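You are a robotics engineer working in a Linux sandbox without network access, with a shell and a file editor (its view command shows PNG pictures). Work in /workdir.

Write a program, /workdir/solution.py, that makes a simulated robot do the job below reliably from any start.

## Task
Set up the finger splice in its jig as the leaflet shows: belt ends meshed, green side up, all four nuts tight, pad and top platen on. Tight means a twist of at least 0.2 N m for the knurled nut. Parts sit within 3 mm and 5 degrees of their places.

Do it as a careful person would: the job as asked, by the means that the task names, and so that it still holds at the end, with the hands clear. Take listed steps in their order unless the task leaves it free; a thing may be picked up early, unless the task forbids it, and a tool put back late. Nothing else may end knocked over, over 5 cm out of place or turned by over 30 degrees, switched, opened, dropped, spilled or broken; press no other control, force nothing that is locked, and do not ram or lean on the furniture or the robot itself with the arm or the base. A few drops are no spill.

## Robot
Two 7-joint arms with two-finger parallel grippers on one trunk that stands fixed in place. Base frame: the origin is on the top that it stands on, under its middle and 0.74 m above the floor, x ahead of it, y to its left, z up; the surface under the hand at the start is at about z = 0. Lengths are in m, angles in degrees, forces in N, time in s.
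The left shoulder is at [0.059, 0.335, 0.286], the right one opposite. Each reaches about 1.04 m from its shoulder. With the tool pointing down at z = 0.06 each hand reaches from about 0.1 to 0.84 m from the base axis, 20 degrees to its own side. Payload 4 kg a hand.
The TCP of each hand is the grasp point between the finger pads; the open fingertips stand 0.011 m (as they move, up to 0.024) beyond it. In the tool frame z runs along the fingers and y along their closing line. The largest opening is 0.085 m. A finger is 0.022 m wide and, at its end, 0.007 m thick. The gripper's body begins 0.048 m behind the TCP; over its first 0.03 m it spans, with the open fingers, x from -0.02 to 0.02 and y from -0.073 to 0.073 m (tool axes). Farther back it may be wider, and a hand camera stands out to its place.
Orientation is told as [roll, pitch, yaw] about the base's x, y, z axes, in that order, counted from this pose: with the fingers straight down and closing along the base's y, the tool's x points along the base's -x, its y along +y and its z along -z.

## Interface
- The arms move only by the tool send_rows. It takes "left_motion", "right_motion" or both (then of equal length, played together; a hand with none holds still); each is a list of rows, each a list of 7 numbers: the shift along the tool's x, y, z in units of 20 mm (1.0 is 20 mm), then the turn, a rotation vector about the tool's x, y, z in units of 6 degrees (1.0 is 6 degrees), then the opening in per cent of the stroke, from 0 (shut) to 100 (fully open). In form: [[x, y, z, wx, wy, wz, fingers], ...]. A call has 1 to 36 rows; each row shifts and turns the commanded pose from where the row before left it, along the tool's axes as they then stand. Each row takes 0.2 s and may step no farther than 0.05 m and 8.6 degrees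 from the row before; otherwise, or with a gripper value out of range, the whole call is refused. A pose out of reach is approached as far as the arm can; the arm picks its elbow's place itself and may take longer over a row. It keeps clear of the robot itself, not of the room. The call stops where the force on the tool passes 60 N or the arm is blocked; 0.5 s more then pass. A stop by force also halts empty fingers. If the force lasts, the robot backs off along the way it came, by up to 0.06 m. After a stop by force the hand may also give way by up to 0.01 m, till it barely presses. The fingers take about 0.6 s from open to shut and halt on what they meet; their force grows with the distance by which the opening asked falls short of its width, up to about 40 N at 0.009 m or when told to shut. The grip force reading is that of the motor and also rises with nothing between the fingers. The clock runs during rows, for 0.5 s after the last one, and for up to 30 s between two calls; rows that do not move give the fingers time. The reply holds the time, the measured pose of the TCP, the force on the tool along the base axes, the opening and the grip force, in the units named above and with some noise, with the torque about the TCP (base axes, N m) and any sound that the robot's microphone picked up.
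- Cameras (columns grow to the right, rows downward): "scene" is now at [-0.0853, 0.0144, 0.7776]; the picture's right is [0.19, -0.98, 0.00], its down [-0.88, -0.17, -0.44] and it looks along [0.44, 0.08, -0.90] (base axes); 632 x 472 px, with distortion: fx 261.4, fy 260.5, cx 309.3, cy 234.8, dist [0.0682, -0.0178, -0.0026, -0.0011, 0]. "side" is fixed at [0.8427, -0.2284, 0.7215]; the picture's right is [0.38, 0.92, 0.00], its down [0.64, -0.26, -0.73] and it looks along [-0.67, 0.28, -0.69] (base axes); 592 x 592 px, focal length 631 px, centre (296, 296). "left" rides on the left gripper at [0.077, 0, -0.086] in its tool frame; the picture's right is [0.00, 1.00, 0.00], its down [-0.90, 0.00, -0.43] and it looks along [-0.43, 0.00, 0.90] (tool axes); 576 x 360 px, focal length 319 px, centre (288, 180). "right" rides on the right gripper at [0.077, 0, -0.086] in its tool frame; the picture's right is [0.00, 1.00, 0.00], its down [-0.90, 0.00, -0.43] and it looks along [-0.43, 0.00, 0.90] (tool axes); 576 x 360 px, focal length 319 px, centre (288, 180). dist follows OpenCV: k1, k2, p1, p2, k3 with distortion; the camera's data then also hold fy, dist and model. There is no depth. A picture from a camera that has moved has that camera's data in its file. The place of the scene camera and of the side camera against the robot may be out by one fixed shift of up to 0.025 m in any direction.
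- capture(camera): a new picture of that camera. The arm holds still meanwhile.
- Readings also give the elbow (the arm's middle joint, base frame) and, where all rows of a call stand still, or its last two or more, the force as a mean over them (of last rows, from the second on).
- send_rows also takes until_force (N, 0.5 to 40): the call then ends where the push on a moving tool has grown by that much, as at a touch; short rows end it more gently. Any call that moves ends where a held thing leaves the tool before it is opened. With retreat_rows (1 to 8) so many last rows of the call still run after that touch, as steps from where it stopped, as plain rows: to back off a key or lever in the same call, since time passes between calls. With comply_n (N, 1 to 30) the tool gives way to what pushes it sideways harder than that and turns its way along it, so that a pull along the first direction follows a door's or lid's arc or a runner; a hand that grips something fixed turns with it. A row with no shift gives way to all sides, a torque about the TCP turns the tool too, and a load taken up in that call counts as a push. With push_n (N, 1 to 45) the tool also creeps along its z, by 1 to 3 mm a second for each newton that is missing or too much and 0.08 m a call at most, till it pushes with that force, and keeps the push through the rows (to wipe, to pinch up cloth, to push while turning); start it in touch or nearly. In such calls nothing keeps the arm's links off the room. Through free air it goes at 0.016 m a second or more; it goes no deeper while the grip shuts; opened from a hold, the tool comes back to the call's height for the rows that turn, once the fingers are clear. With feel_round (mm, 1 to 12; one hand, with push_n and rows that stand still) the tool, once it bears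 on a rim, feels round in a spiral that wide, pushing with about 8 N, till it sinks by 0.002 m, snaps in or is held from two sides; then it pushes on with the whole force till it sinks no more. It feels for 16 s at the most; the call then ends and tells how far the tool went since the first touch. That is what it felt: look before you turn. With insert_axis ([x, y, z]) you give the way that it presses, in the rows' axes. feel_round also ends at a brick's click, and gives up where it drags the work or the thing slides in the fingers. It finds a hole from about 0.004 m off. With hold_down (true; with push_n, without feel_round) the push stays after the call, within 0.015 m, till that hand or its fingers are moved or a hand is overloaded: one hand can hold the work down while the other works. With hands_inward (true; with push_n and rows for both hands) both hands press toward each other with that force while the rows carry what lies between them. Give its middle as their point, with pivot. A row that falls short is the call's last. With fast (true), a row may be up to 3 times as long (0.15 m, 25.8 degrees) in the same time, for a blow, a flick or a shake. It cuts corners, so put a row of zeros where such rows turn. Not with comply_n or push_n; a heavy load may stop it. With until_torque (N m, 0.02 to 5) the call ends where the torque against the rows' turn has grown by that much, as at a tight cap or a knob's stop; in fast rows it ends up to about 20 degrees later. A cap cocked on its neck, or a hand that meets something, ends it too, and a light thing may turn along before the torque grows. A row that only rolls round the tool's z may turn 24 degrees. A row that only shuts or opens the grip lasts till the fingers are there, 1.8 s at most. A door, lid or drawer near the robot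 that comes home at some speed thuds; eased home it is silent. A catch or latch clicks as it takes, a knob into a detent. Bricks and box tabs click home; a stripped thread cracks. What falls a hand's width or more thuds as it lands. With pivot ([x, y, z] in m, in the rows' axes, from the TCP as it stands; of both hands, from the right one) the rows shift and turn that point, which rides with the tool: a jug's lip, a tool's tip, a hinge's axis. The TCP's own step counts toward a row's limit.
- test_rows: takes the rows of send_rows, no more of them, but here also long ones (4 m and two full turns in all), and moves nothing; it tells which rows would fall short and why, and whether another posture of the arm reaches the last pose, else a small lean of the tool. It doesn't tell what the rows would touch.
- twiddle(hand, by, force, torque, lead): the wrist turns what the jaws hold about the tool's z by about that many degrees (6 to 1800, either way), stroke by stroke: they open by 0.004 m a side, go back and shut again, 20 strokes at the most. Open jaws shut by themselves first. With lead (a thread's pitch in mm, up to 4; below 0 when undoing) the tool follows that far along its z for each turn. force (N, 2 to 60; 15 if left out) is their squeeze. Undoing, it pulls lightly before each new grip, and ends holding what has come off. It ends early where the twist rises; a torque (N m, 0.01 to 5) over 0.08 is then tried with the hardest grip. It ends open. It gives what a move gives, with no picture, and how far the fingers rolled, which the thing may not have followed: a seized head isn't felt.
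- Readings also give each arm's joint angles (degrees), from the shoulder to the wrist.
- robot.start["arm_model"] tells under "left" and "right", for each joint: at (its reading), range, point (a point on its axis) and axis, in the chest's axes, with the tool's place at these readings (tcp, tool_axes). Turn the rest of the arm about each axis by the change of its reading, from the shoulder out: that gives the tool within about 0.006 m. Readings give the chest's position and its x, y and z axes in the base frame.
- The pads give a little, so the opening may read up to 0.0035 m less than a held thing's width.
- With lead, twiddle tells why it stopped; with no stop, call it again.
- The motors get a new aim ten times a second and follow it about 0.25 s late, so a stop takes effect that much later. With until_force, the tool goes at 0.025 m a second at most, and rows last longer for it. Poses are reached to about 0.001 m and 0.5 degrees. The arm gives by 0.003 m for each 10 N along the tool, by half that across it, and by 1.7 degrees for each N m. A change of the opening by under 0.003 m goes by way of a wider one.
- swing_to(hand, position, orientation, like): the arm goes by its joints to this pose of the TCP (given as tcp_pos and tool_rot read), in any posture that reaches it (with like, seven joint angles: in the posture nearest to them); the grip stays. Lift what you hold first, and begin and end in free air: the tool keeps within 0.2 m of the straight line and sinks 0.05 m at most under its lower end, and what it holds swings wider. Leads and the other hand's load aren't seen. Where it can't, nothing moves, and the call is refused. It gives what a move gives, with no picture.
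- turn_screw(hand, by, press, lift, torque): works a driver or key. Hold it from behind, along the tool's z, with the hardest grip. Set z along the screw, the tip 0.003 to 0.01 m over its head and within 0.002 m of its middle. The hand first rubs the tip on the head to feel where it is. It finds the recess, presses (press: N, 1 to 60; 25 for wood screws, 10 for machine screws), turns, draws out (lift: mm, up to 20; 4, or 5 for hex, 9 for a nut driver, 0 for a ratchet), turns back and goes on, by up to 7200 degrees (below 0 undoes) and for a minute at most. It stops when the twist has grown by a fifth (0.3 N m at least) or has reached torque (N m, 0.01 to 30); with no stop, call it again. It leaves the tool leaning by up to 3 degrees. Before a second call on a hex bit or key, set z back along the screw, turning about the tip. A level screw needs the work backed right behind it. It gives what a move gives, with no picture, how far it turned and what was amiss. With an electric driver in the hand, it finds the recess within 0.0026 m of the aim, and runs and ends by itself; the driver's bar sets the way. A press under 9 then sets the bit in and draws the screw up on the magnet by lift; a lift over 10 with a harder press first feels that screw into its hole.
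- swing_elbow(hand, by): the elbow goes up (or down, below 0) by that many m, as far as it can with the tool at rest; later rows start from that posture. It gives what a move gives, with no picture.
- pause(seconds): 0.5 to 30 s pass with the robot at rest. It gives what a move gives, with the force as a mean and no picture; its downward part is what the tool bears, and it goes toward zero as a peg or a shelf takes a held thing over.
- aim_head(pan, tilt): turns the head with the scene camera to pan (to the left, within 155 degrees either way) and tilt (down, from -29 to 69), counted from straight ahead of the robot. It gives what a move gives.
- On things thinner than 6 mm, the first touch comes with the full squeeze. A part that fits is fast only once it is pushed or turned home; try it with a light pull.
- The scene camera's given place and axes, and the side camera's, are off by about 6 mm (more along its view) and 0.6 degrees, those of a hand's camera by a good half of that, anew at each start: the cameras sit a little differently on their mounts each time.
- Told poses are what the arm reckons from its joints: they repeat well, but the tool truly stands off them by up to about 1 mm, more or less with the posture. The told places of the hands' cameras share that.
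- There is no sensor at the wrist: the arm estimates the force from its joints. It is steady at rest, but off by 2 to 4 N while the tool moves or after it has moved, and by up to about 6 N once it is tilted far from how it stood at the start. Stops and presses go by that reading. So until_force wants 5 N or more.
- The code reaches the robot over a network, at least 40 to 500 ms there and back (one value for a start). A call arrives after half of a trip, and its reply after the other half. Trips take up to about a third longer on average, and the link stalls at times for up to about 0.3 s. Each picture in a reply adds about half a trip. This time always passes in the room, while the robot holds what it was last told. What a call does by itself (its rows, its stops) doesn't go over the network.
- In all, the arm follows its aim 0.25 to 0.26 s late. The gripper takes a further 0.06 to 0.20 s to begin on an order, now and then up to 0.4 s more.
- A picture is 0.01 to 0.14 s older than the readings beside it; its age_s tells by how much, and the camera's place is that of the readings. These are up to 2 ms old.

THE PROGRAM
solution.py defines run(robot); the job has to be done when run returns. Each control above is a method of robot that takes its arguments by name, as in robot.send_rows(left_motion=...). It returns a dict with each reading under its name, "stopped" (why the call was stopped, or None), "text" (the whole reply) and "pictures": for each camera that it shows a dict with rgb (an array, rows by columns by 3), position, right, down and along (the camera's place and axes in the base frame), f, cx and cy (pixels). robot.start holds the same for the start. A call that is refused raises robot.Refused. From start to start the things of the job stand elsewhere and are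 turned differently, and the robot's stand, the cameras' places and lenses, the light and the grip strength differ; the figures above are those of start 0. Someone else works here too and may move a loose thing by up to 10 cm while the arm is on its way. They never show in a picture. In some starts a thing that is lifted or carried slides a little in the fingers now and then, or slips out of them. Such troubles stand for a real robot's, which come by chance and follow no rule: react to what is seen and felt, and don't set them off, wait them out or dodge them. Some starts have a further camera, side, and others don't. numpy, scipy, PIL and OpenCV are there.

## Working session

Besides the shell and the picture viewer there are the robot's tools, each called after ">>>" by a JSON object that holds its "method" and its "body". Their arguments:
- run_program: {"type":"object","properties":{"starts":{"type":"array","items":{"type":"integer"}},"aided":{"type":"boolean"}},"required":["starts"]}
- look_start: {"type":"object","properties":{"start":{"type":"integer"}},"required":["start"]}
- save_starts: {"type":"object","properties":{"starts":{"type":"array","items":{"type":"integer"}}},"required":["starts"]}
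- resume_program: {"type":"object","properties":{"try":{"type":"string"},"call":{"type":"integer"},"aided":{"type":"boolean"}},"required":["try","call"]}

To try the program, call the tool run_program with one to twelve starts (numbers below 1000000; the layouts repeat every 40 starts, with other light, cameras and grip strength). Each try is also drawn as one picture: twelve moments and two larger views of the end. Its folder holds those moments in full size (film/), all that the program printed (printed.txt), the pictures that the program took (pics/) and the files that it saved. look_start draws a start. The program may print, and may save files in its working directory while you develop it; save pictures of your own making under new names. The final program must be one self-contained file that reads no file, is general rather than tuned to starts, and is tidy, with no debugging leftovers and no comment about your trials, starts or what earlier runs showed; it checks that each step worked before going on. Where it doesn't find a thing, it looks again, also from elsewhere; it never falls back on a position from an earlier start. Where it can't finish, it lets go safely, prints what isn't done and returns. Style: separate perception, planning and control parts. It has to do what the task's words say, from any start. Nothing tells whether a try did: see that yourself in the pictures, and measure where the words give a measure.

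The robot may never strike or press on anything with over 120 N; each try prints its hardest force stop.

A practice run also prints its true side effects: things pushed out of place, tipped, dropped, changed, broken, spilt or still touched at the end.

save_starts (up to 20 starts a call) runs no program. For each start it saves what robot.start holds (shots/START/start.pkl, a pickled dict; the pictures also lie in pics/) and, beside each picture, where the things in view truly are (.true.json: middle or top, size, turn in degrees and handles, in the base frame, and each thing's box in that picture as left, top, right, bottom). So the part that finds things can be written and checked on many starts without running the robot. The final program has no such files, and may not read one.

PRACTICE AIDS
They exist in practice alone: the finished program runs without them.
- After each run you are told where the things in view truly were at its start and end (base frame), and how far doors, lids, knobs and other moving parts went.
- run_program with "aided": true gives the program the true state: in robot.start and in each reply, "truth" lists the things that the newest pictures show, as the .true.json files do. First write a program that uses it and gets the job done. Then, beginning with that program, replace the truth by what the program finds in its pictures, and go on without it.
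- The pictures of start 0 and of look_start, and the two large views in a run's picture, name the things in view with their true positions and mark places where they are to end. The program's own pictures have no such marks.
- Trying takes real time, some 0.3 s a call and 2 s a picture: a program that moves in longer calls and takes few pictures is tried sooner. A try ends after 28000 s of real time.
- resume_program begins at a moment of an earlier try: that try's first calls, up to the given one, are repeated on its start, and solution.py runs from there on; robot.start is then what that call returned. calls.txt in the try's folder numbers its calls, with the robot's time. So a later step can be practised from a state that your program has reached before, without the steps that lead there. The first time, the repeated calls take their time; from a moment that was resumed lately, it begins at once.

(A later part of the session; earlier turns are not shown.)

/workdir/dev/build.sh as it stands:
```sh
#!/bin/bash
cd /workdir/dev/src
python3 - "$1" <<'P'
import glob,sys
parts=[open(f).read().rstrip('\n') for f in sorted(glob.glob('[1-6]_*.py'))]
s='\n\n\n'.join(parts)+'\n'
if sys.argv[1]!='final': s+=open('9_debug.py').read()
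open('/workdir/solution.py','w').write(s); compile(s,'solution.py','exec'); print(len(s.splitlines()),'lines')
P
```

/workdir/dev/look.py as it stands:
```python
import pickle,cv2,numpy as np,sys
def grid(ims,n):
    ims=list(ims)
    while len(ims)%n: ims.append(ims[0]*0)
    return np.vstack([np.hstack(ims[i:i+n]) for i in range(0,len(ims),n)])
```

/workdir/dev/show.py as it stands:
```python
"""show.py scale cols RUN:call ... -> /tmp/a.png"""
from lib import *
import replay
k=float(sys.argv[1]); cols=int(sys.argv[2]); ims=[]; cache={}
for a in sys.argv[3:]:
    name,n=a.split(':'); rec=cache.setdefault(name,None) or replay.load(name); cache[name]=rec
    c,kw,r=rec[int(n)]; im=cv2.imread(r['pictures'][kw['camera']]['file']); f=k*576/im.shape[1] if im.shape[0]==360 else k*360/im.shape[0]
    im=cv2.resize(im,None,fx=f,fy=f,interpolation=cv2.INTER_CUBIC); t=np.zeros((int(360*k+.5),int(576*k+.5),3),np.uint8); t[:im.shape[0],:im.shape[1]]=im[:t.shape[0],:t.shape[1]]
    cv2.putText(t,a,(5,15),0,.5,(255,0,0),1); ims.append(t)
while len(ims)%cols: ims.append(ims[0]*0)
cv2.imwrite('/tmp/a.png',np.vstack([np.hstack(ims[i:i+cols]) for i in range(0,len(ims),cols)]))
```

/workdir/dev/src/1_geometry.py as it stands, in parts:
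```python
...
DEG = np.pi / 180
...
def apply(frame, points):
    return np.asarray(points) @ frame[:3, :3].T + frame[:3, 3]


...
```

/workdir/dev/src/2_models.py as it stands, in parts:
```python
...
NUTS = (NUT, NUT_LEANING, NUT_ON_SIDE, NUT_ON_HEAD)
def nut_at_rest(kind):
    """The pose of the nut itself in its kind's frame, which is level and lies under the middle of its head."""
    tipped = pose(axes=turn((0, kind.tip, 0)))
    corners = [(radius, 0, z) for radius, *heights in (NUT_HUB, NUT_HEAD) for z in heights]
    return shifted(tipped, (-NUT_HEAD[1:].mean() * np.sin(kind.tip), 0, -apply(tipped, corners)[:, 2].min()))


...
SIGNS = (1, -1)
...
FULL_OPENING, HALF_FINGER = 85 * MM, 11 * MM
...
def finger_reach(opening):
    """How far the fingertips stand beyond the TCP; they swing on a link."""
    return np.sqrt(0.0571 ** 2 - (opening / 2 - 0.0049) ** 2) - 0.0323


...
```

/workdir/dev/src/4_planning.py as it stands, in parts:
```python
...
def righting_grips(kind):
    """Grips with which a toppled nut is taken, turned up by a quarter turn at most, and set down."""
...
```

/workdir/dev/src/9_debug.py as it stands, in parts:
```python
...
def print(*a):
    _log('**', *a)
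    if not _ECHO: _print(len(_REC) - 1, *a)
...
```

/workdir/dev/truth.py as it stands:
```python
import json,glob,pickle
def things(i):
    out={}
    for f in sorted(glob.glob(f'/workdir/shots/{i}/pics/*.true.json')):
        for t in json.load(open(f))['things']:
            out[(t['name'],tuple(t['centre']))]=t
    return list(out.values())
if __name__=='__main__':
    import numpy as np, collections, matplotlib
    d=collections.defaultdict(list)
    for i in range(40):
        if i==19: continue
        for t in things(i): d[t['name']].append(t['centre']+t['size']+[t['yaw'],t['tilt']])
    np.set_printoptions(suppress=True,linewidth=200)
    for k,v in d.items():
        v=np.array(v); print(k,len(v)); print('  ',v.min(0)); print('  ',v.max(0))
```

```bash
cd /workdir/dev; python3 - <<'E'
from lib import *
for kind in NUTS[1:]:
    G=righting_grips(kind); print(round(kind.tip/DEG),len(G),(nut_at_rest(kind)[:3,3]*1000).round(1))
    for g in sorted(G,key=lambda g:g.cost)[:: 1 if kind.symmetry else 12][:6]:
        def d(h):
            tips=apply(h,[(HALF_FINGER*s,0,finger_reach(kind.width)) for s in SIGNS]); return f"axis {h[:3,2].round(2)} cam x {h[:3,0].round(2)} tips {(tips[:,[0,2]]*1000).round(1).tolist()}"
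        print('  ',round(g.cost,2),d(g.hold),'->',round(g.righted.kind.tip/DEG),d(g.righted.hold))
E
./build.sh
```

```text
46 12 [-7.9  0.   5. ]
   0.02 axis [-0.17  0.   -0.98] cam x [ 0.98  0.   -0.17] tips [[13.6, 3.2], [-8.1, 7.0]] -> 0 axis [ 0.59  0.   -0.81] cam x [0.81 0.   0.59] tips [[16.2, 14.2], [-1.5, 1.2]]
   0.33 axis [-0.34  0.   -0.94] cam x [ 0.94  0.   -0.34] tips [[9.8, 1.7], [-10.9, 9.2]] -> 0 axis [ 0.44  0.   -0.9 ] cam x [0.9  0.   0.44] tips [[14.8, 10.4], [-5.0, 0.8]]
   0.37 axis [ 0.  0. -1.] cam x [1. 0. 0.] tips [[15.0, 5.7], [-7.0, 5.7]] -> 0 axis [ 0.72  0.   -0.69] cam x [0.69 0.   0.72] tips [[15.5, 16.9], [0.2, 1.1]]
   0.46 axis [-0.64  0.   -0.77] cam x [-0.77  0.    0.64] tips [[-15.1, 14.9], [1.8, 0.8]] -> 0 axis [ 0.1   0.   -0.99] cam x [-0.99  0.   -0.1 ] tips [[-12.1, 1.7], [9.8, 4.0]]
   0.49 axis [-0.5   0.   -0.87] cam x [-0.87  0.    0.5 ] tips [[-13.0, 12.1], [6.0, 1.1]] -> 0 axis [ 0.28  0.   -0.96] cam x [-0.96  0.   -0.28] tips [[-8.6, 1.2], [12.5, 7.3]]
   0.68 axis [-0.5   0.   -0.87] cam x [ 0.87  0.   -0.5 ] tips [[6.0, 1.1], [-13.0, 12.1]] -> 0 axis [ 0.28  0.   -0.96] cam x [0.96 0.   0.28] tips [[12.5, 7.3], [-8.6, 1.2]]
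90 4 [-11.    0.   12.5]
   0.09 axis [-0.5   0.   -0.87] cam x [ 0.87  0.   -0.5 ] tips [[8.8, 1.7], [-10.3, 12.7]] -> 0 axis [ 0.87  0.   -0.5 ] cam x [0.5  0.   0.87] tips [[10.8, 19.8], [-0.2, 0.7]]
   0.26 axis [-0.64  0.   -0.77] cam x [ 0.77  0.   -0.64] tips [[7.4, 1.1], [-9.5, 15.2]] -> 0 axis [ 0.77  0.   -0.64] cam x [0.64 0.   0.77] tips [[11.4, 18.4], [-2.7, 1.5]]
   0.39 axis [-0.87  0.   -0.5 ] cam x [-0.5   0.    0.87] tips [[-9.0, 20.0], [2.0, 1.0]] -> 0 axis [ 0.5   0.   -0.87] cam x [-0.87  0.   -0.5 ] tips [[-7.5, 2.0], [11.5, 13.0]]
   0.56 axis [-0.77  0.   -0.64] cam x [-0.64  0.    0.77] tips [[-10.1, 18.4], [4.0, 1.5]] -> 0 axis [ 0.64  0.   -0.77] cam x [-0.77  0.   -0.64] tips [[-5.9, 0.9], [11.0, 15.0]]
2052 linesTraceback (most recent call last):
  File "<stdin>", line 3, in <module>
  File "/workdir/dev/src/4_planning.py", line 176, in righting_grips
    hold = next(hold for hold in holds
                if min(apply(frame, corners)[:, 2].min() for frame in (hold, change @ hold)) > 0.6 * MM)
StopIteration
```

>>> {"method": "run_program", "body": {"starts": [0,1,2,4,5,7,8,9]}}

```text
start 0: the program ran to its end; ended at 1142 s after 400 calls; force stops 0; side effects: none; picture: runs/013_start0/film.png
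truly, at the start (base frame, m): lower platen middle [0.129, 0.029, 0.005], turned 143.0 degrees; fingered belt end middle [0.218, 0.27, 0.017], turned -90.0 degrees; fingered belt end middle [0.292, 0.27, 0.017], turned -90.0 degrees; clamp bar middle [0.428, 0.304, 0.005], turned 67.0 degrees; clamp bar middle [0.123, -0.117, 0.005], turned 59.0 degrees; silicone pad middle [0.34, -0.33, 0.015], turned -90.0 degrees; top platen middle [0.384, -0.166, 0.019], turned 1.0 degrees; knurled nut middle [0.335, 0.396, 0.008], turned -53.0 degrees; knurled nut middle [0.388, 0.179, 0.008], turned 118.0 degrees; knurled nut middle [0.412, -0.067, 0.008], turned -42.0 degrees; knurled nut middle [0.352, -0.251, 0.008], turned 149.0 degrees; leaflet middle [0.557, -0.091, 0.133], turned -93.0 degrees; green belting coil middle [0.585, 0.5, 0.02], turned -60.0 degrees
truly, at the end (base frame, m): lower platen middle [0.27, -0.02, 0.015], turned 90.0 degrees; fingered belt end middle [0.27, -0.08, 0.022], turned 90.0 degrees; fingered belt end middle [0.27, 0.04, 0.022], turned -90.0 degrees; clamp bar middle [0.27, 0.058, 0.03], turned 90.0 degrees; clamp bar middle [0.269, -0.097, 0.03], turned 90.0 degrees; silicone pad middle [0.27, -0.02, 0.027], turned -90.0 degrees; top platen middle [0.27, -0.02, 0.049], turned -90.0 degrees; knurled nut middle [0.305, -0.098, 0.043], turned -45.0 degrees; knurled nut middle [0.235, 0.058, 0.043], turned -164.0 degrees; knurled nut middle [0.235, -0.098, 0.043], turned 148.0 degrees; knurled nut middle [0.305, 0.058, 0.043], turned -73.0 degrees
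400 The splice is set up.

start 1: the program ran to its end; ended at 843 s after 307 calls; force stops 0; side effects: none; picture: runs/013_start1/film.png
truly, at the start (base frame, m): lower platen middle [0.181, -0.332, 0.005], turned -27.0 degrees; fingered belt end middle [0.268, 0.22, 0.017], turned -90.0 degrees; fingered belt end middle [0.342, 0.22, 0.017], turned -90.0 degrees; clamp bar middle [0.46, -0.006, 0.005], turned -53.0 degrees; clamp bar middle [0.353, -0.468, 0.005], turned 111.0 degrees; silicone pad middle [0.392, -0.384, 0.015], turned -88.0 degrees; top platen middle [0.439, -0.258, 0.019], turned -133.0 degrees; knurled nut middle [0.178, 0.131, 0.008], turned 140.0 degrees; knurled nut middle [0.464, 0.087, 0.008], turned 44.0 degrees; knurled nut middle [0.226, -0.109, 0.008], turned -50.0 degrees; knurled nut middle [0.28, -0.27, 0.008], turned 97.0 degrees; leaflet middle [0.636, -0.11, 0.133], turned -96.0 degrees
truly, at the end (base frame, m): lower platen middle [0.32, -0.07, 0.015], turned 90.0 degrees; fingered belt end middle [0.32, -0.129, 0.023], turned 90.0 degrees; fingered belt end middle [0.32, -0.009, 0.022], turned -90.0 degrees; clamp bar middle [0.32, 0.007, 0.03], turned -90.0 degrees; clamp bar middle [0.321, -0.148, 0.03], turned 90.0 degrees; silicone pad middle [0.392, -0.384, 0.015], turned -88.0 degrees; top platen middle [0.439, -0.258, 0.019], turned -133.0 degrees; knurled nut middle [0.355, 0.008, 0.043], turned -151.0 degrees; knurled nut middle [0.285, 0.008, 0.043], turned -160.0 degrees; knurled nut middle [0.285, -0.148, 0.043], turned 157.0 degrees; knurled nut middle [0.28, -0.27, 0.008], turned 97.0 degrees; leaflet middle [0.636, -0.11, 0.133], turned -96.0 degrees
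307 Traceback (most recent call last):
  File "solution.py", line 1275, in plans
    for space, part, grip in self.choices(arms, parts, grips, goals) if goals else ():
                             ~~~~~~~~~~~~^^^^^^^^^^^^^^^^^^^^^^^^^^^
  File "solution.py", line 1263, in choices
    for grip in grips(part.kind):
                ~~~~~^^^^^^^^^^^
  File "solution.py", line 1136, in fetching_grips
    return righting_grips(kind)
  File "solution.py", line 1119, in righting_grips
    hold = next(hold for hold in holds
                if min(apply(frame, corners)[:, 2].min() for frame in (hold, change @ hold)) > 0.6 * MM)
StopIteration

The above exception was the direct cause of the following exception:

Traceback (most recent call last):
  File "solution.py", line 2046, in run
    try: _run(_Proxy(robot))
         ~~~~^^^^^^^^^^^^^^^
  File "solution.py", line 1967, in run
    job.do()
    ~~~~~~^^
  File "solution.py", line 1498, in do
    self.work_on(seat)
    ~~~~~~~~~~~~^^^^^^
  File "solution.py", line 2014, in g
    try: r = f(*a, **k)
             ~^^^^^^^^^
  File "solution.py", line 1506, in work_on
    self.bring(seat)
    ~~~~~~~~~~^^^^^^
  File "solution.py", line 1801, in bring
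    plan = self.take(seat)
  File "solution.py", line 1671, in take
    sought = plan or self.choose(seat, lookouts)
                     ~~~~~~~~~~~^^^^^^^^^^^^^^^^
  File "solution.py", line 1662, in choose
    plan = self.plan_for(seat, self.arms, self.world.next_parts(seat.kind))
  File "solution.py", line 2014, in g
    try: r = f(*a, **k)
             ~^^^^^^^^^
  File "solution.py", line 1657, in plan_for
    return next((plan for plan in plans() if self.make_way(plan.arm).can_go(plan.path, plan.grip.opening)), None)
  File "solution.py", line 1657, in <genexpr>
    return next((plan for plan in plans() if self.make_way(plan.arm).can_go(plan.path, plan.grip.opening)), None)
                                  ~~~~~^^
  File "solution.py", line 1650, in plans
    yield from itertools.islice(self.planner.fetch_plans(arms, parts, seat, self.scene_view()), 20)
RuntimeError: generator raised StopIteration

start 2: the program ran to its end; ended at 431 s after 219 calls; force stops 0; side effects: none; picture: runs/013_start2/film.png
truly, at the start (base frame, m): lower platen middle [0.182, -0.175, 0.005], turned 160.0 degrees; fingered belt end middle [0.268, 0.32, 0.017], turned -90.0 degrees; fingered belt end middle [0.342, 0.32, 0.017], turned -90.0 degrees; clamp bar middle [0.167, 0.422, 0.005], turned 6.0 degrees; clamp bar middle [0.242, -0.435, 0.005], turned 20.0 degrees; silicone pad middle [0.39, -0.28, 0.015], turned -90.0 degrees; top platen middle [0.457, 0.006, 0.019], turned 89.0 degrees; knurled nut middle [0.477, 0.072, 0.008], turned 118.0 degrees; knurled nut middle [0.452, 0.234, 0.008], turned 101.0 degrees; knurled nut middle [0.416, -0.343, 0.008], turned -116.0 degrees; knurled nut middle [0.265, -0.201, 0.008], turned 24.0 degrees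; leaflet middle [0.635, 0.04, 0.133], turned -94.0 degrees
truly, at the end (base frame, m): lower platen middle [0.32, 0.03, 0.015], turned -90.0 degrees; fingered belt end middle [0.32, -0.03, 0.023], turned 90.0 degrees; fingered belt end middle [0.32, 0.091, 0.023], turned -90.0 degrees; clamp bar middle [0.167, 0.422, 0.005], turned 6.0 degrees; clamp bar middle [0.32, 0.108, 0.03], turned 90.0 degrees; silicone pad middle [0.39, -0.28, 0.015], turned -90.0 degrees; top platen middle [0.457, 0.006, 0.019], turned 89.0 degrees; knurled nut middle [0.477, 0.072, 0.008], turned 118.0 degrees; knurled nut middle [0.452, 0.234, 0.008], turned 101.0 degrees; knurled nut middle [0.416, -0.343, 0.008], turned -116.0 degrees; knurled nut middle [0.265, -0.201, 0.008], turned 24.0 degrees
219 Stopped, as no clamp bar was found in reach. Not done: clamp bar not in place, nut not in place, nut not in place, nut not in place, nut not in place, pad not in place, top platen not in place.

start 4: the program ran to its end; ended at 1147 s after 401 calls; force stops 0; side effects: none; picture: runs/013_start4/film.png
truly, at the start (base frame, m): lower platen middle [0.434, -0.026, 0.005], turned 105.0 degrees; fingered belt end middle [0.268, 0.37, 0.017], turned -90.0 degrees; fingered belt end middle [0.342, 0.37, 0.017], turned -90.0 degrees; clamp bar middle [0.151, 0.178, 0.005], turned -145.0 degrees; clamp bar middle [0.212, -0.139, 0.005], turned 129.0 degrees; silicone pad middle [0.39, -0.23, 0.015], turned -90.0 degrees; top platen middle [0.173, 0.004, 0.019], turned -45.0 degrees; knurled nut middle [0.416, 0.269, 0.008], turned 122.0 degrees; knurled nut middle [0.429, 0.474, 0.008], turned 69.0 degrees; knurled nut middle [0.335, -0.134, 0.008], turned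 32.0 degrees; knurled nut middle [0.091, -0.177, 0.008], turned 39.0 degrees; leaflet middle [0.613, 0.014, 0.133], turned -85.0 degrees; green belting coil middle [0.635, 0.6, 0.02], turned -60.0 degrees
truly, at the end (base frame, m): lower platen middle [0.32, 0.08, 0.015], turned 90.0 degrees; fingered belt end middle [0.32, 0.02, 0.022], turned 90.0 degrees; fingered belt end middle [0.32, 0.141, 0.022], turned -90.0 degrees; clamp bar middle [0.32, 0.002, 0.03], turned 89.0 degrees; clamp bar middle [0.32, 0.157, 0.03], turned -90.0 degrees; silicone pad middle [0.32, 0.08, 0.027], turned -90.0 degrees; top platen middle [0.32, 0.08, 0.049], turned -90.0 degrees; knurled nut middle [0.355, 0.158, 0.043], turned -101.0 degrees; knurled nut middle [0.285, 0.002, 0.043], turned 101.0 degrees; knurled nut middle [0.285, 0.158, 0.043], turned -164.0 degrees; knurled nut middle [0.355, 0.002, 0.043], turned 154.0 degrees
401 The splice is set up.

start 5: the program ran to its end; ended at 1185 s after 420 calls; force stops 0; side effects: none; picture: runs/013_start5/film.png
truly, at the start (base frame, m): lower platen middle [0.533, -0.278, 0.005], turned -164.0 degrees; fingered belt end middle [0.218, 0.27, 0.017], turned -90.0 degrees; fingered belt end middle [0.292, 0.27, 0.017], turned -90.0 degrees; clamp bar middle [0.396, 0.368, 0.005], turned -48.0 degrees; clamp bar middle [0.405, -0.07, 0.005], turned -57.0 degrees; silicone pad middle [0.34, -0.33, 0.015], turned -90.0 degrees; top platen middle [0.206, -0.443, 0.019], turned 112.0 degrees; knurled nut middle [0.023, 0.15, 0.008], turned -7.0 degrees; knurled nut middle [0.218, 0.418, 0.008], turned 31.0 degrees; knurled nut middle [0.24, -0.362, 0.008], turned -113.0 degrees; knurled nut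 middle [0.221, -0.272, 0.008], turned -40.0 degrees; leaflet middle [0.577, 0.033, 0.133], turned -87.0 degrees
truly, at the end (base frame, m): lower platen middle [0.27, -0.02, 0.015], turned -89.0 degrees; fingered belt end middle [0.27, -0.08, 0.022], turned 90.0 degrees; fingered belt end middle [0.27, 0.041, 0.022], turned -90.0 degrees; clamp bar middle [0.27, -0.098, 0.03], turned -90.0 degrees; clamp bar middle [0.27, 0.059, 0.03], turned -90.0 degrees; silicone pad middle [0.27, -0.02, 0.027], turned -90.0 degrees; top platen middle [0.27, -0.02, 0.049], turned 90.0 degrees; knurled nut middle [0.235, -0.098, 0.043], turned 107.0 degrees; knurled nut middle [0.305, -0.098, 0.043], turned 105.0 degrees; knurled nut middle [0.305, 0.058, 0.043], turned 35.0 degrees; knurled nut middle [0.235, 0.058, 0.043], turned 109.0 degrees
420 The splice is set up.

start 7: the program ran to its end; ended at 1530 s after 486 calls; force stops 0; side effects: none; picture: runs/013_start7/film.png
truly, at the start (base frame, m): lower platen middle [0.237, -0.339, 0.005], turned 52.0 degrees; fingered belt end middle [0.268, 0.32, 0.017], turned -90.0 degrees; fingered belt end middle [0.342, 0.32, 0.017], turned -90.0 degrees; clamp bar middle [0.453, 0.21, 0.005], turned 80.0 degrees; clamp bar middle [0.376, -0.367, 0.005], turned 53.0 degrees; silicone pad middle [0.39, -0.283, 0.015], turned -90.0 degrees; top platen middle [0.28, -0.17, 0.019], turned -88.0 degrees; knurled nut middle [0.338, 0.447, 0.008], turned -153.0 degrees; knurled nut middle [0.455, 0.07, 0.008], turned 83.0 degrees; knurled nut middle [0.423, 0.02, 0.008], turned -154.0 degrees; knurled nut middle [0.208, 0.03, 0.008], turned -128.0 degrees; leaflet middle [0.606, -0.046, 0.133], turned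 -92.0 degrees
truly, at the end (base frame, m): lower platen middle [0.32, 0.03, 0.015], turned 90.0 degrees; fingered belt end middle [0.32, -0.029, 0.022], turned 90.0 degrees; fingered belt end middle [0.32, 0.091, 0.022], turned -90.0 degrees; clamp bar middle [0.32, 0.108, 0.03], turned 90.0 degrees; clamp bar middle [0.321, -0.048, 0.03], turned 90.0 degrees; silicone pad middle [0.333, 0.009, 0.04], turned -101.0 degrees; top platen middle [0.28, -0.17, 0.019], turned -88.0 degrees; knurled nut middle [0.355, -0.048, 0.043], turned -142.0 degrees; knurled nut middle [0.285, 0.108, 0.043], turned -149.0 degrees; knurled nut middle [0.355, 0.108, 0.043], turned -29.0 degrees; knurled nut middle [0.285, -0.048, 0.043], turned 1.0 degrees
73 Trying again: the belt end slipped out of the left hand.
386 Trying again: the pad slipped out of the left hand.
486 Stopped, as no pad was found in reach. Not done: pad not in place, top platen not in place.

start 8: the program ran to its end; ended at 1093 s after 403 calls; force stops 0; side effects: none; picture: runs/013_start8/film.png
truly, at the start (base frame, m): lower platen middle [0.36, -0.339, 0.005], turned 25.0 degrees; fingered belt end middle [0.268, 0.42, 0.017], turned -90.0 degrees; fingered belt end middle [0.342, 0.42, 0.017], turned -90.0 degrees; clamp bar middle [0.162, 0.567, 0.005], turned 35.0 degrees; clamp bar middle [0.221, -0.139, 0.005], turned 124.0 degrees; silicone pad middle [0.389, -0.181, 0.015], turned -87.0 degrees; top platen middle [0.425, 0.006, 0.019], turned 37.0 degrees; knurled nut middle [0.443, 0.495, 0.008], turned -107.0 degrees; knurled nut middle [0.457, 0.227, 0.008], turned -146.0 degrees; knurled nut middle [0.405, -0.112, 0.008], turned 175.0 degrees; knurled nut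 middle [0.112, -0.215, 0.008], turned 36.0 degrees; leaflet middle [0.591, 0.007, 0.133], turned -90.0 degrees
truly, at the end (base frame, m): lower platen middle [0.321, 0.13, 0.015], turned 90.0 degrees; fingered belt end middle [0.32, 0.07, 0.022], turned 90.0 degrees; fingered belt end middle [0.32, 0.191, 0.023], turned -90.0 degrees; clamp bar middle [0.32, 0.052, 0.03], turned -90.0 degrees; clamp bar middle [0.32, 0.207, 0.03], turned -90.0 degrees; silicone pad middle [0.32, 0.13, 0.028], turned -90.0 degrees; top platen middle [0.32, 0.13, 0.049], turned 90.0 degrees; knurled nut middle [0.285, 0.052, 0.043], turned -25.0 degrees; knurled nut middle [0.355, 0.208, 0.043], turned -141.0 degrees; knurled nut middle [0.285, 0.208, 0.043], turned 29.0 degrees; knurled nut middle [0.355, 0.052, 0.043], turned 26.0 degrees
403 The splice is set up.

start 9: the program ran to its end; ended at 1360 s after 517 calls; force stops 0; side effects: none; picture: runs/013_start9/film.png
truly, at the start (base frame, m): lower platen middle [0.115, -0.668, 0.005], turned 10.0 degrees; fingered belt end middle [0.268, 0.02, 0.017], turned -90.0 degrees; fingered belt end middle [0.342, 0.02, 0.017], turned -90.0 degrees; clamp bar middle [0.356, 0.22, 0.005], turned -162.0 degrees; clamp bar middle [0.433, -0.348, 0.005], turned 34.0 degrees; silicone pad middle [0.39, -0.58, 0.015], turned -90.0 degrees; top platen middle [0.412, -0.47, 0.019], turned -98.0 degrees; knurled nut middle [0.436, 0.038, 0.008], turned -83.0 degrees; knurled nut middle [0.121, -0.057, 0.008], turned 123.0 degrees; knurled nut middle [0.368, -0.687, 0.008], turned 3.0 degrees; knurled nut middle [0.169, -0.382, 0.008], turned -62.0 degrees; leaflet middle [0.605, -0.37, 0.133], turned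 -89.0 degrees
truly, at the end (base frame, m): lower platen middle [0.32, -0.27, 0.015], turned 90.0 degrees; fingered belt end middle [0.32, -0.209, 0.022], turned -90.0 degrees; fingered belt end middle [0.32, -0.329, 0.022], turned 90.0 degrees; clamp bar middle [0.319, -0.347, 0.03], turned 90.0 degrees; clamp bar middle [0.32, -0.193, 0.03], turned 90.0 degrees; silicone pad middle [0.32, -0.27, 0.027], turned -90.0 degrees; top platen middle [0.32, -0.27, 0.049], turned -90.0 degrees; knurled nut middle [0.285, -0.192, 0.043], turned 55.0 degrees; knurled nut middle [0.355, -0.348, 0.043], turned -173.0 degrees; knurled nut middle [0.355, -0.192, 0.043], turned 150.0 degrees; knurled nut middle [0.285, -0.348, 0.043], turned 50.0 degrees
213 Trying again: the nut is not between the fingers.
306 Trying again: the nut slipped out of the left hand.
358 Trying again: the nut is not between the fingers.
388 Trying again: the nut is not between the fingers.
517 The splice is set up.
```

View /workdir/runs/013_start0/film.png

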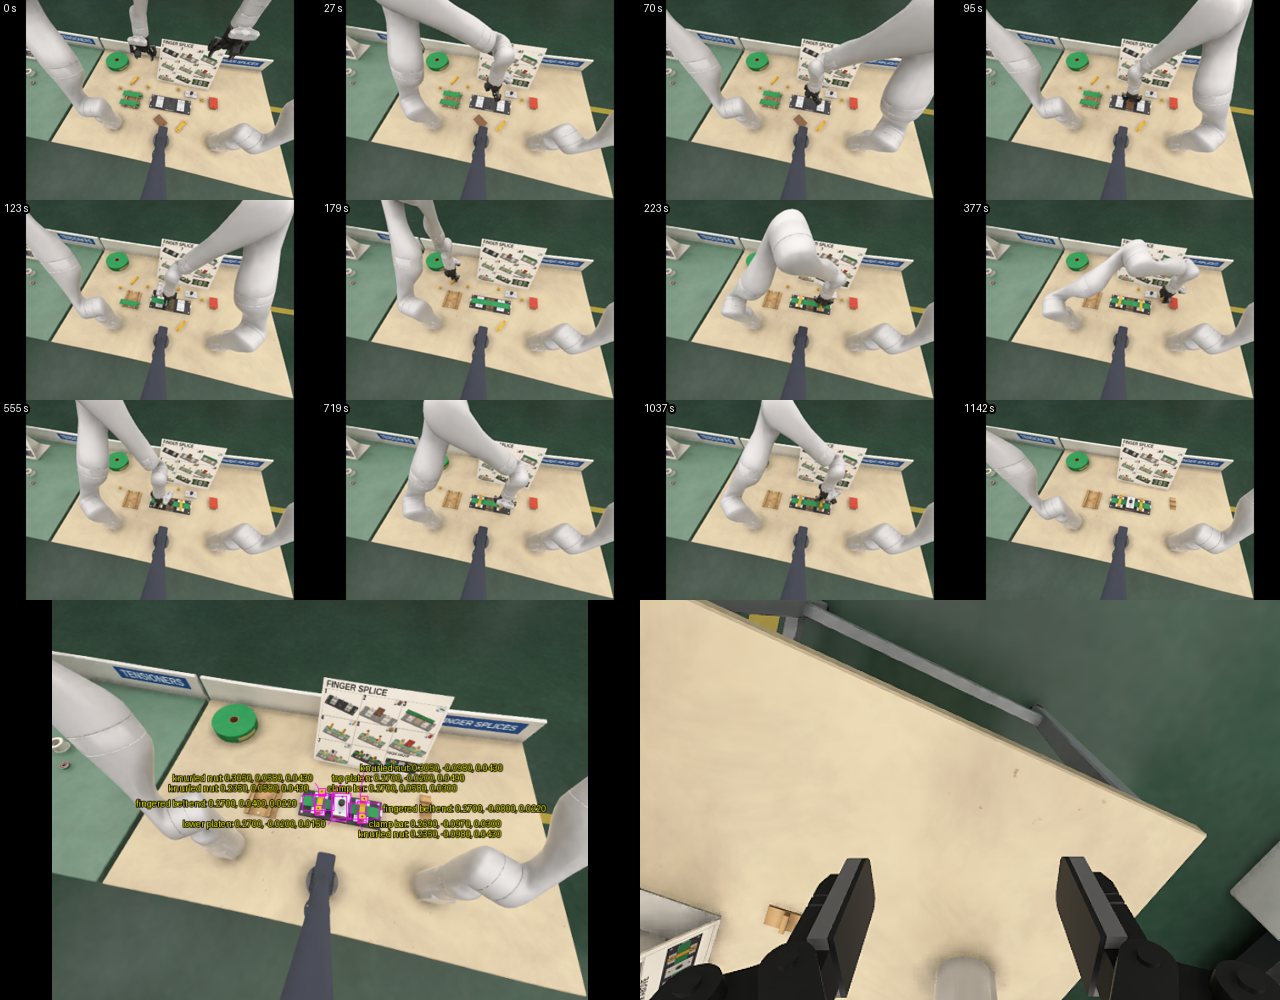

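```bash
cd /workdir/runs; tail -12 013_start1/log.txt | head -0; grep -n "" 013_start1/log.txt | awk -F: '$1>150' | grep -v "^[0-9]*:  File\|^[0-9]*:    " | tail -45 | cut -c1-230 | head -24; echo; tail -42 013_start2/log.txt | cut -c1-330
```

```text
195:260   696   twiddle = 0.34 1800 [355.1   7.2  64.9]
196:261   696   fit_jig = [ 0.6 -0.1 -0.3 -0.  -0.1  0. ] 0.96 72
197:261   696   best_fit = [-0.  -0.1 -1.4  0.   0.   0. ] 0.94 45
198:261   696   nut_on = 0.61
199:263   698  work_on ===== nut real 839
200:265   700   plan_for = right seat [ 229.3 -107.8    0.     0.     0.     0. ]  lean 0 play 0.007 at [ 0.  0. 29.] legs 1 [  53.   33.    6.  103.   -5.   44. -143.]
201:267   704   note = 0.17 [('nut180', 278, -276, 0), ('nut', 226, -109, 0)]
202:269   706   plan_for = right seat [ 226.5 -109.3   -0.    -0.     0.    -0. ]  lean 0 play 0.007 at [ 0.  0. 29.] legs 1 [ 47.  18.  -6. 133.   4.  29. -43.]
203:271   711   feel = False [-1.  -0.1 -0.6]
204:272   711   exact = (array([-0.3, -0. ,  0. ,  0. , -0. , -0. ]), 0)
205:274   714   shut = True 0.0255
206:275   715   feel = False [ 0.1  0.7 -0.3]
207:277   716   fit_held = [-0.1 -0.2  0.   0.  -0.6 -0. ] 0.97 39
208:281   723   wind_back = [  1.  29. -52. 131.  41.  37. 104.]
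209:282   723   fit_held = [ 0.1  0.1  0.   0.  -0.4 -0. ] 1.0 39
210:282   723   fit_jig = [-0.1 -0.1 -0.3 -0.1 -0.   0.1] 0.93 54
211:283   725   feel = False [-0.3 -0.7  0.3]
212:284   725   fit_held = [-0.1 -0.  -0.  -0.  -0.1  0. ] 0.85 33
213:284   725   fit_jig = [-0.4 -0.3  0.  -0.  -0.   0.1] 0.94 49
214:288   730   feel = True [-0.   0.1  3.3]
215:290   740   feel = True [ 0.  0. -6.]
216:290   740   start_nut = True [1.  0.4 3.8]
217:292   741   fit_jig = [ 0.5 -0.7 -0.1  0.  -0.1 -0.1] 1.0 61
218:292   741   best_fit = [ 0.   0.   1.8 -0.   0.  -0. ] 0.96 46

145   266   fit_held = [ 0.2 -0.  -0.1 -0.  -1.7 -0.3] 1.0 72
148   271   fit_held = [-0.2  0.   0.2  0.   0.1  0.2] 0.9 65
148   271   fit_jig = [-0.2  0.3 -0.7  0.1  0.   0. ] 0.96 129
149   274   feel = False [ 0.  -0.4 -0.3]
150   274   fit_held = [-0.  -0.   0.1  0.   0.2  0. ] 0.97 70
150   274   fit_jig = [-0.3  0.3 -0.6  0.1  0.2  0. ] 0.96 106
152   280   lower = True [-0.1  0.4  0.8]
155   283   fit_jig = [-0.6  0.7 -0.4  0.1  0.1 -0. ] 1.0 156
155   283   best_fit = [ 0.1 -0.5  1.   0.2  0.4  0. ] 1.0 76
155   283   sits = True
155   283  work_on ===== clamp bar real 297
155   283   plan_for = none
158   288   note = 0.3 [('nut', 422, -346, 0, 16), ('nut', 482, 72, 0, 16), ('pad', 392, -283, 12, 15), ('top p', 465, 5, 0, 15), ('nut', 265, -201, 0), ('nut', 452, 233, 0), ('nut46', 171, 385, 0), ('nut', 171, 409, 0, 6)]
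158   288   plan_for = none
162   295   note = 0.7 [('nut', 265, -201, 0), ('nut', 452, 233, 0), ('nut46', 171, 385, 0), ('nut', 171, 409, 0, 6), ('nut', 419, -346, 0, 16), ('nut', 482, 72, 0, 16), ('pad', 392, -283, 12, 15), ('top p', 465, 5, 0, 15)]
162   295   plan_for = none
163   295   note = 0.42 [('nut', 265, -201, 0), ('nut', 452, 233, 0), ('nut46', 171, 385, 0), ('nut', 171, 409, 0, 6), ('nut', 419, -346, 0, 16), ('nut', 482, 72, 0, 16), ('pad', 392, -283, 12, 15), ('top p', 465, 5, 0, 15), ('nut', 166, 462, 0, 7)]
163   295   plan_for = none
164   295   note = 0.42 [('nut', 265, -201, 0), ('nut', 452, 233, 0), ('nut46', 171, 385, 0), ('nut', 171, 409, 0, 6), ('nut', 482, 72, 0, 16), ('pad', 392, -283, 12, 15), ('top p', 465, 5, 0, 15), ('nut', 166, 462, 0, 7), ('nut', 422, -341, 0, 8)]
164   295   plan_for = none
167   305   note = 0.42 [('nut', 265, -201, 0), ('nut', 452, 233, 0), ('nut46', 171, 385, 0), ('nut', 171, 409, 0, 6), ('pad', 392, -283, 12, 15), ('nut', 166, 462, 0, 7), ('nut', 422, -341, 0, 8), ('nut', 477, 72, 0, 6), ('top p', 454, 2, 0, 7)]
167   305   plan_for = none
173   317   note = 0.42 [('nut', 265, -201, 0), ('nut', 452, 233, 0), ('nut46', 171, 385, 0), ('nut', 171, 409, 0, 6), ('nut', 166, 462, 0, 7), ('nut', 477, 72, 0, 6), ('nut', 416, -341, 0, 6), ('pad', 390, -278, 12, 6), ('top p', 454, 12, 0, 7)]
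173   317   plan_for = none
178   328   note = 0.42 [('nut', 265, -201, 0), ('nut', 452, 233, 0), ('nut46', 171, 385, 0), ('nut', 171, 409, 0, 6), ('nut', 166, 462, 0, 7), ('nut', 416, -341, 0, 6), ('pad', 390, -278, 12, 6), ('nut', 478, 72, 0, 5), ('top p', 457, 7, 0, 5)]
178   328   plan_for = none
183   342   note = 0.42 [('nut', 265, -201, 0), ('nut', 452, 233, 0), ('nut46', 171, 385, 0), ('nut', 171, 409, 0, 6), ('nut', 166, 462, 0, 7), ('nut', 416, -341, 0, 6), ('pad', 390, -278, 12, 6), ('nut', 478, 72, 0, 5), ('top p', 456, 6, 0, 5)]
183   342   plan_for = none
188   355   note = 0.42 [('nut', 265, -201, 0), ('nut', 452, 233, 0), ('nut46', 171, 385, 0), ('nut', 171, 409, 0, 6), ('nut', 166, 462, 0, 7), ('nut', 416, -341, 0, 6), ('pad', 390, -278, 12, 6), ('nut', 477, 71, 0, 5), ('top p', 458, 4, 0, 6)]
188   355   plan_for = none
194   372   note = 0.42 [('nut', 265, -201, 0), ('nut', 452, 233, 0), ('nut46', 171, 385, 0), ('nut', 171, 409, 0, 6), ('nut', 166, 462, 0, 7), ('pad', 390, -278, 12, 6), ('nut', 414, -341, 0, 5), ('nut', 477, 74, 0, 6), ('top p', 459, 11, 0, 6)]
194   372   plan_for = none
200   389   note = 0.42 [('nut', 265, -201, 0), ('nut', 452, 233, 0), ('nut46', 171, 385, 0), ('nut', 171, 409, 0, 6), ('nut', 166, 462, 0, 7), ('pad', 390, -278, 12, 6), ('nut', 414, -341, 0, 5), ('nut', 477, 74, 0, 6), ('top p', 459, 11, 0, 6)]
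200   389   plan_for = none
206   405   note = 0.42 [('nut', 265, -201, 0), ('nut', 452, 233, 0), ('nut46', 171, 385, 0), ('nut', 171, 409, 0, 6), ('nut', 166, 462, 0, 7), ('pad', 390, -278, 12, 6), ('nut', 414, -341, 0, 5), ('nut', 477, 74, 0, 6), ('top p', 459, 11, 0, 6)]
206   405   plan_for = none
211   417   note = 0.42 [('nut', 265, -201, 0), ('nut', 452, 233, 0), ('nut46', 171, 385, 0), ('nut', 171, 409, 0, 6), ('nut', 166, 462, 0, 7), ('pad', 390, -278, 12, 6), ('nut', 414, -341, 0, 5), ('nut', 477, 74, 0, 6), ('top p', 459, 11, 0, 6)]
211   417   plan_for = none
216   424   note = 0.42 [('nut', 265, -201, 0), ('nut', 452, 233, 0), ('nut46', 171, 385, 0), ('nut', 171, 409, 0, 6), ('nut', 166, 462, 0, 7), ('pad', 390, -278, 12, 6), ('nut', 414, -341, 0, 5), ('nut', 477, 74, 0, 6), ('top p', 459, 11, 0, 6)]
216   424   plan_for = none
219   431  ** Stopped, as no clamp bar was found in reach. Not done: clamp bar not in place, nut not in place, nut not in place, nut not in place, nut not in place, pad not in place, top platen not in place.
219   431  END real 434 cpu 27
```

```bash
cd /workdir/dev; grep "note\|bearings" ../runs/013_start2/log.txt | head -12 | cut -c1-330; python3 show.py 0.75 3 013_start2:158 013_start2:162 013_start2:163 013_start2:167 013_start2:178 013_start2:188 013_start2:200 013_start2:211 013_start1:267
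```

```text
 35    77  note = 0.6 [('lower', 184, -175, 0, 13), ('belt ', 345, 321, 14, 15), ('belt ', 268, 321, 14, 15), ('clamp', 244, -440, 0, 15), ('nut', 422, -346, 0, 16), ('nut', 269, -202, 0, 14), ('nut', 482, 72, 0, 16), ('nut', 457, 234, 0, 16), ('nut', 169, 387, 0, 15), ('nut', 169, 412, 0, 15), ('pad', 392, -283, 12, 15), ('top 
 35    77  get_bearings = shift [ 2.8 -8.9  0. ] leaflet [542.   46.8   0.    0.    0.   -4. ]
 38    84   note = 0.17 [('lower', 181, -174, 0), ('nut', 265, -201, 0)]
 63   126   note = 0.17 [('nut', 169, 387, 0, 15), ('nut', 169, 412, 0, 15), ('belt ', 342, 320, 13), ('belt ', 262, 332, 3), ('nut', 452, 233, 0)]
101   182   note = 0.17 [('nut', 452, 233, 0), ('belt ', 267, 320, 13), ('nut', 174, 384, 0)]
104   191   note = 0.17 [('nut', 452, 233, 0), ('belt ', 268, 320, 14), ('nut46', 171, 385, 0), ('nut', 171, 409, 0, 6)]
134   248   note = 0.17 [('nut', 422, -346, 0, 16), ('pad', 392, -283, 12, 15), ('clamp', 242, -435, 0)]
158   288   note = 0.3 [('nut', 422, -346, 0, 16), ('nut', 482, 72, 0, 16), ('pad', 392, -283, 12, 15), ('top p', 465, 5, 0, 15), ('nut', 265, -201, 0), ('nut', 452, 233, 0), ('nut46', 171, 385, 0), ('nut', 171, 409, 0, 6)]
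162   295   note = 0.7 [('nut', 265, -201, 0), ('nut', 452, 233, 0), ('nut46', 171, 385, 0), ('nut', 171, 409, 0, 6), ('nut', 419, -346, 0, 16), ('nut', 482, 72, 0, 16), ('pad', 392, -283, 12, 15), ('top p', 465, 5, 0, 15)]
163   295   note = 0.42 [('nut', 265, -201, 0), ('nut', 452, 233, 0), ('nut46', 171, 385, 0), ('nut', 171, 409, 0, 6), ('nut', 419, -346, 0, 16), ('nut', 482, 72, 0, 16), ('pad', 392, -283, 12, 15), ('top p', 465, 5, 0, 15), ('nut', 166, 462, 0, 7)]
164   295   note = 0.42 [('nut', 265, -201, 0), ('nut', 452, 233, 0), ('nut46', 171, 385, 0), ('nut', 171, 409, 0, 6), ('nut', 482, 72, 0, 16), ('pad', 392, -283, 12, 15), ('top p', 465, 5, 0, 15), ('nut', 166, 462, 0, 7), ('nut', 422, -341, 0, 8)]
167   305   note = 0.42 [('nut', 265, -201, 0), ('nut', 452, 233, 0), ('nut46', 171, 385, 0), ('nut', 171, 409, 0, 6), ('pad', 392, -283, 12, 15), ('nut', 166, 462, 0, 7), ('nut', 422, -341, 0, 8), ('nut', 477, 72, 0, 6), ('top p', 454, 2, 0, 7)]
```

View /tmp/a.png

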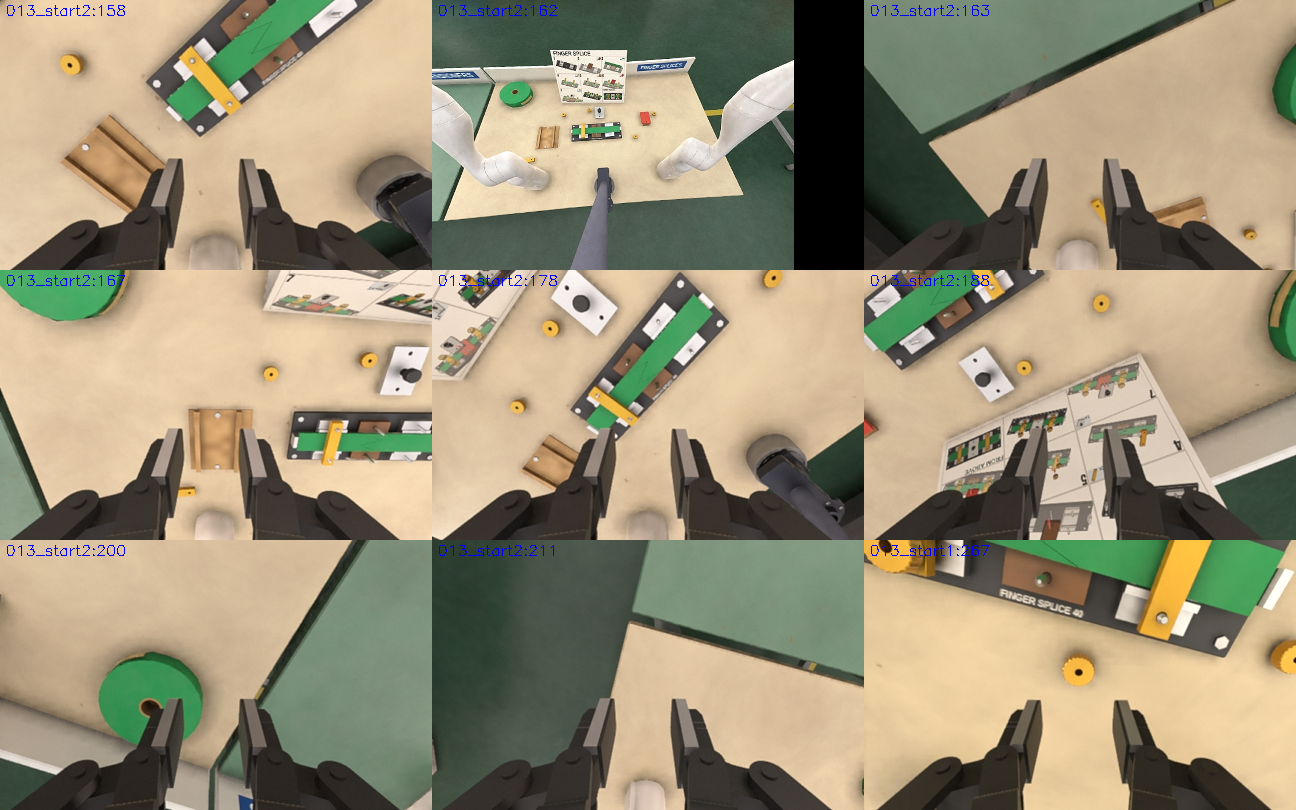

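```bash
cd /workdir/dev; awk '$1>=372' ../runs/013_start7/log.txt | cut -c1-200 | head -70
```

```text
373  1329   note = 0.17 [('top p', 285, -171, 0, 14), ('pad', 390, -283, 12)]
374  1329   plan_for = left seat [ 390.1 -283.3   12.1    0.     0.     0.5]  lean 0 play 0.007 at [ 0.  0. 20.] legs 1 [ 62.  67.  -0.  33.   0.  81. -62.]
376  1334   feel = False [ 0.4 -0.2  0. ]
377  1334   exact = (array([-0.1, -0. ,  0.1, -0. ,  0. , -0.1]), 0)
381  1340   shut = True 0.0562
382  1342   feel = False [-0.2  0.4  0.7]
384  1343   fit_held = [-0.4 -0.1  0.4 -0.2 -0.1  0.1] 0.94 105
386  1347     > send_rows ['stopped in row 9 (left hand): the held thing left the tool; the commanded pose is now the measured one']
386  1347  ** Trying again: the pad slipped out of the left hand.
386  1347  recover
388  1350   feel = False [ 0.2 -0.1  0. ]
389  1350   fit_jig = [-0.1  0.1  0.  -0.2  0.  -0. ] 0.88 61
389  1350   best_fit = [-0.  -0.1 -0.7 -0.  -0.2  0.8] 0.06 5
389  1350   sits = False
390  1350   note = 0.25 [('top p', 285, -171, 0, 14), ('pad', 334, 9, 37)]
393  1353   note = 0.25 [('top p', 285, -171, 0, 14), ('pad', 332, 9, 32)]
393  1353  work_on ===== pad real 1775
394  1353   plan_for = none
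397  1359   note = 0.3 [('top p', 285, -171, 0, 14), ('pad', 332, 9, 32)]
398  1359   plan_for = none
401  1363   note = 0.25 [('top p', 285, -171, 0, 14), ('pad', 332, 9, 32)]
402  1363   plan_for = none
405  1372   note = 0.25 [('top p', 285, -171, 0, 14), ('pad', 334, 9, 36)]
407  1376   plan_for = none
410  1385   note = 0.7 [('pad', 334, 9, 36), ('top p', 285, -171, 0, 14)]
411  1385   plan_for = none
412  1385   note = 0.42 [('pad', 334, 9, 36), ('top p', 285, -171, 0, 14)]
413  1385   plan_for = none
414  1385   note = 0.42 [('pad', 334, 9, 36), ('top p', 285, -171, 0, 14)]
415  1385   plan_for = none
418  1396   note = 0.42 [('pad', 334, 9, 36), ('top p', 285, -171, 0, 14)]
420  1398   plan_for = none
426  1408   note = 0.42 [('pad', 334, 9, 36), ('top p', 279, -162, 0, 7)]
427  1408   plan_for = none
432  1420   note = 0.42 [('pad', 334, 9, 36), ('top p', 279, -172, 0, 5)]
433  1420   plan_for = none
438  1433   note = 0.42 [('pad', 334, 9, 36), ('top p', 279, -172, 0, 5)]
439  1433   plan_for = none
444  1446   note = 0.42 [('pad', 334, 9, 36), ('top p', 279, -172, 0, 5)]
446  1449   plan_for = none
452  1464   note = 0.42 [('pad', 334, 9, 36), ('top p', 279, -172, 0, 5)]
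454  1467   plan_for = none
459  1482   note = 0.42 [('pad', 334, 9, 36), ('top p', 279, -172, 0, 5)]
461  1484   plan_for = none
467  1498   note = 0.42 [('pad', 334, 9, 36), ('top p', 279, -172, 0, 5)]
469  1502   plan_for = none
475  1513   note = 0.42 [('pad', 334, 9, 36), ('top p', 279, -172, 0, 5)]
476  1513   plan_for = none
481  1520   note = 0.42 [('pad', 334, 9, 36), ('top p', 279, -172, 0, 5)]
483  1523   plan_for = none
486  1530  ** Stopped, as no pad was found in reach. Not done: pad not in place, top platen not in place.
486  1530  END real 1996 cpu 62
```

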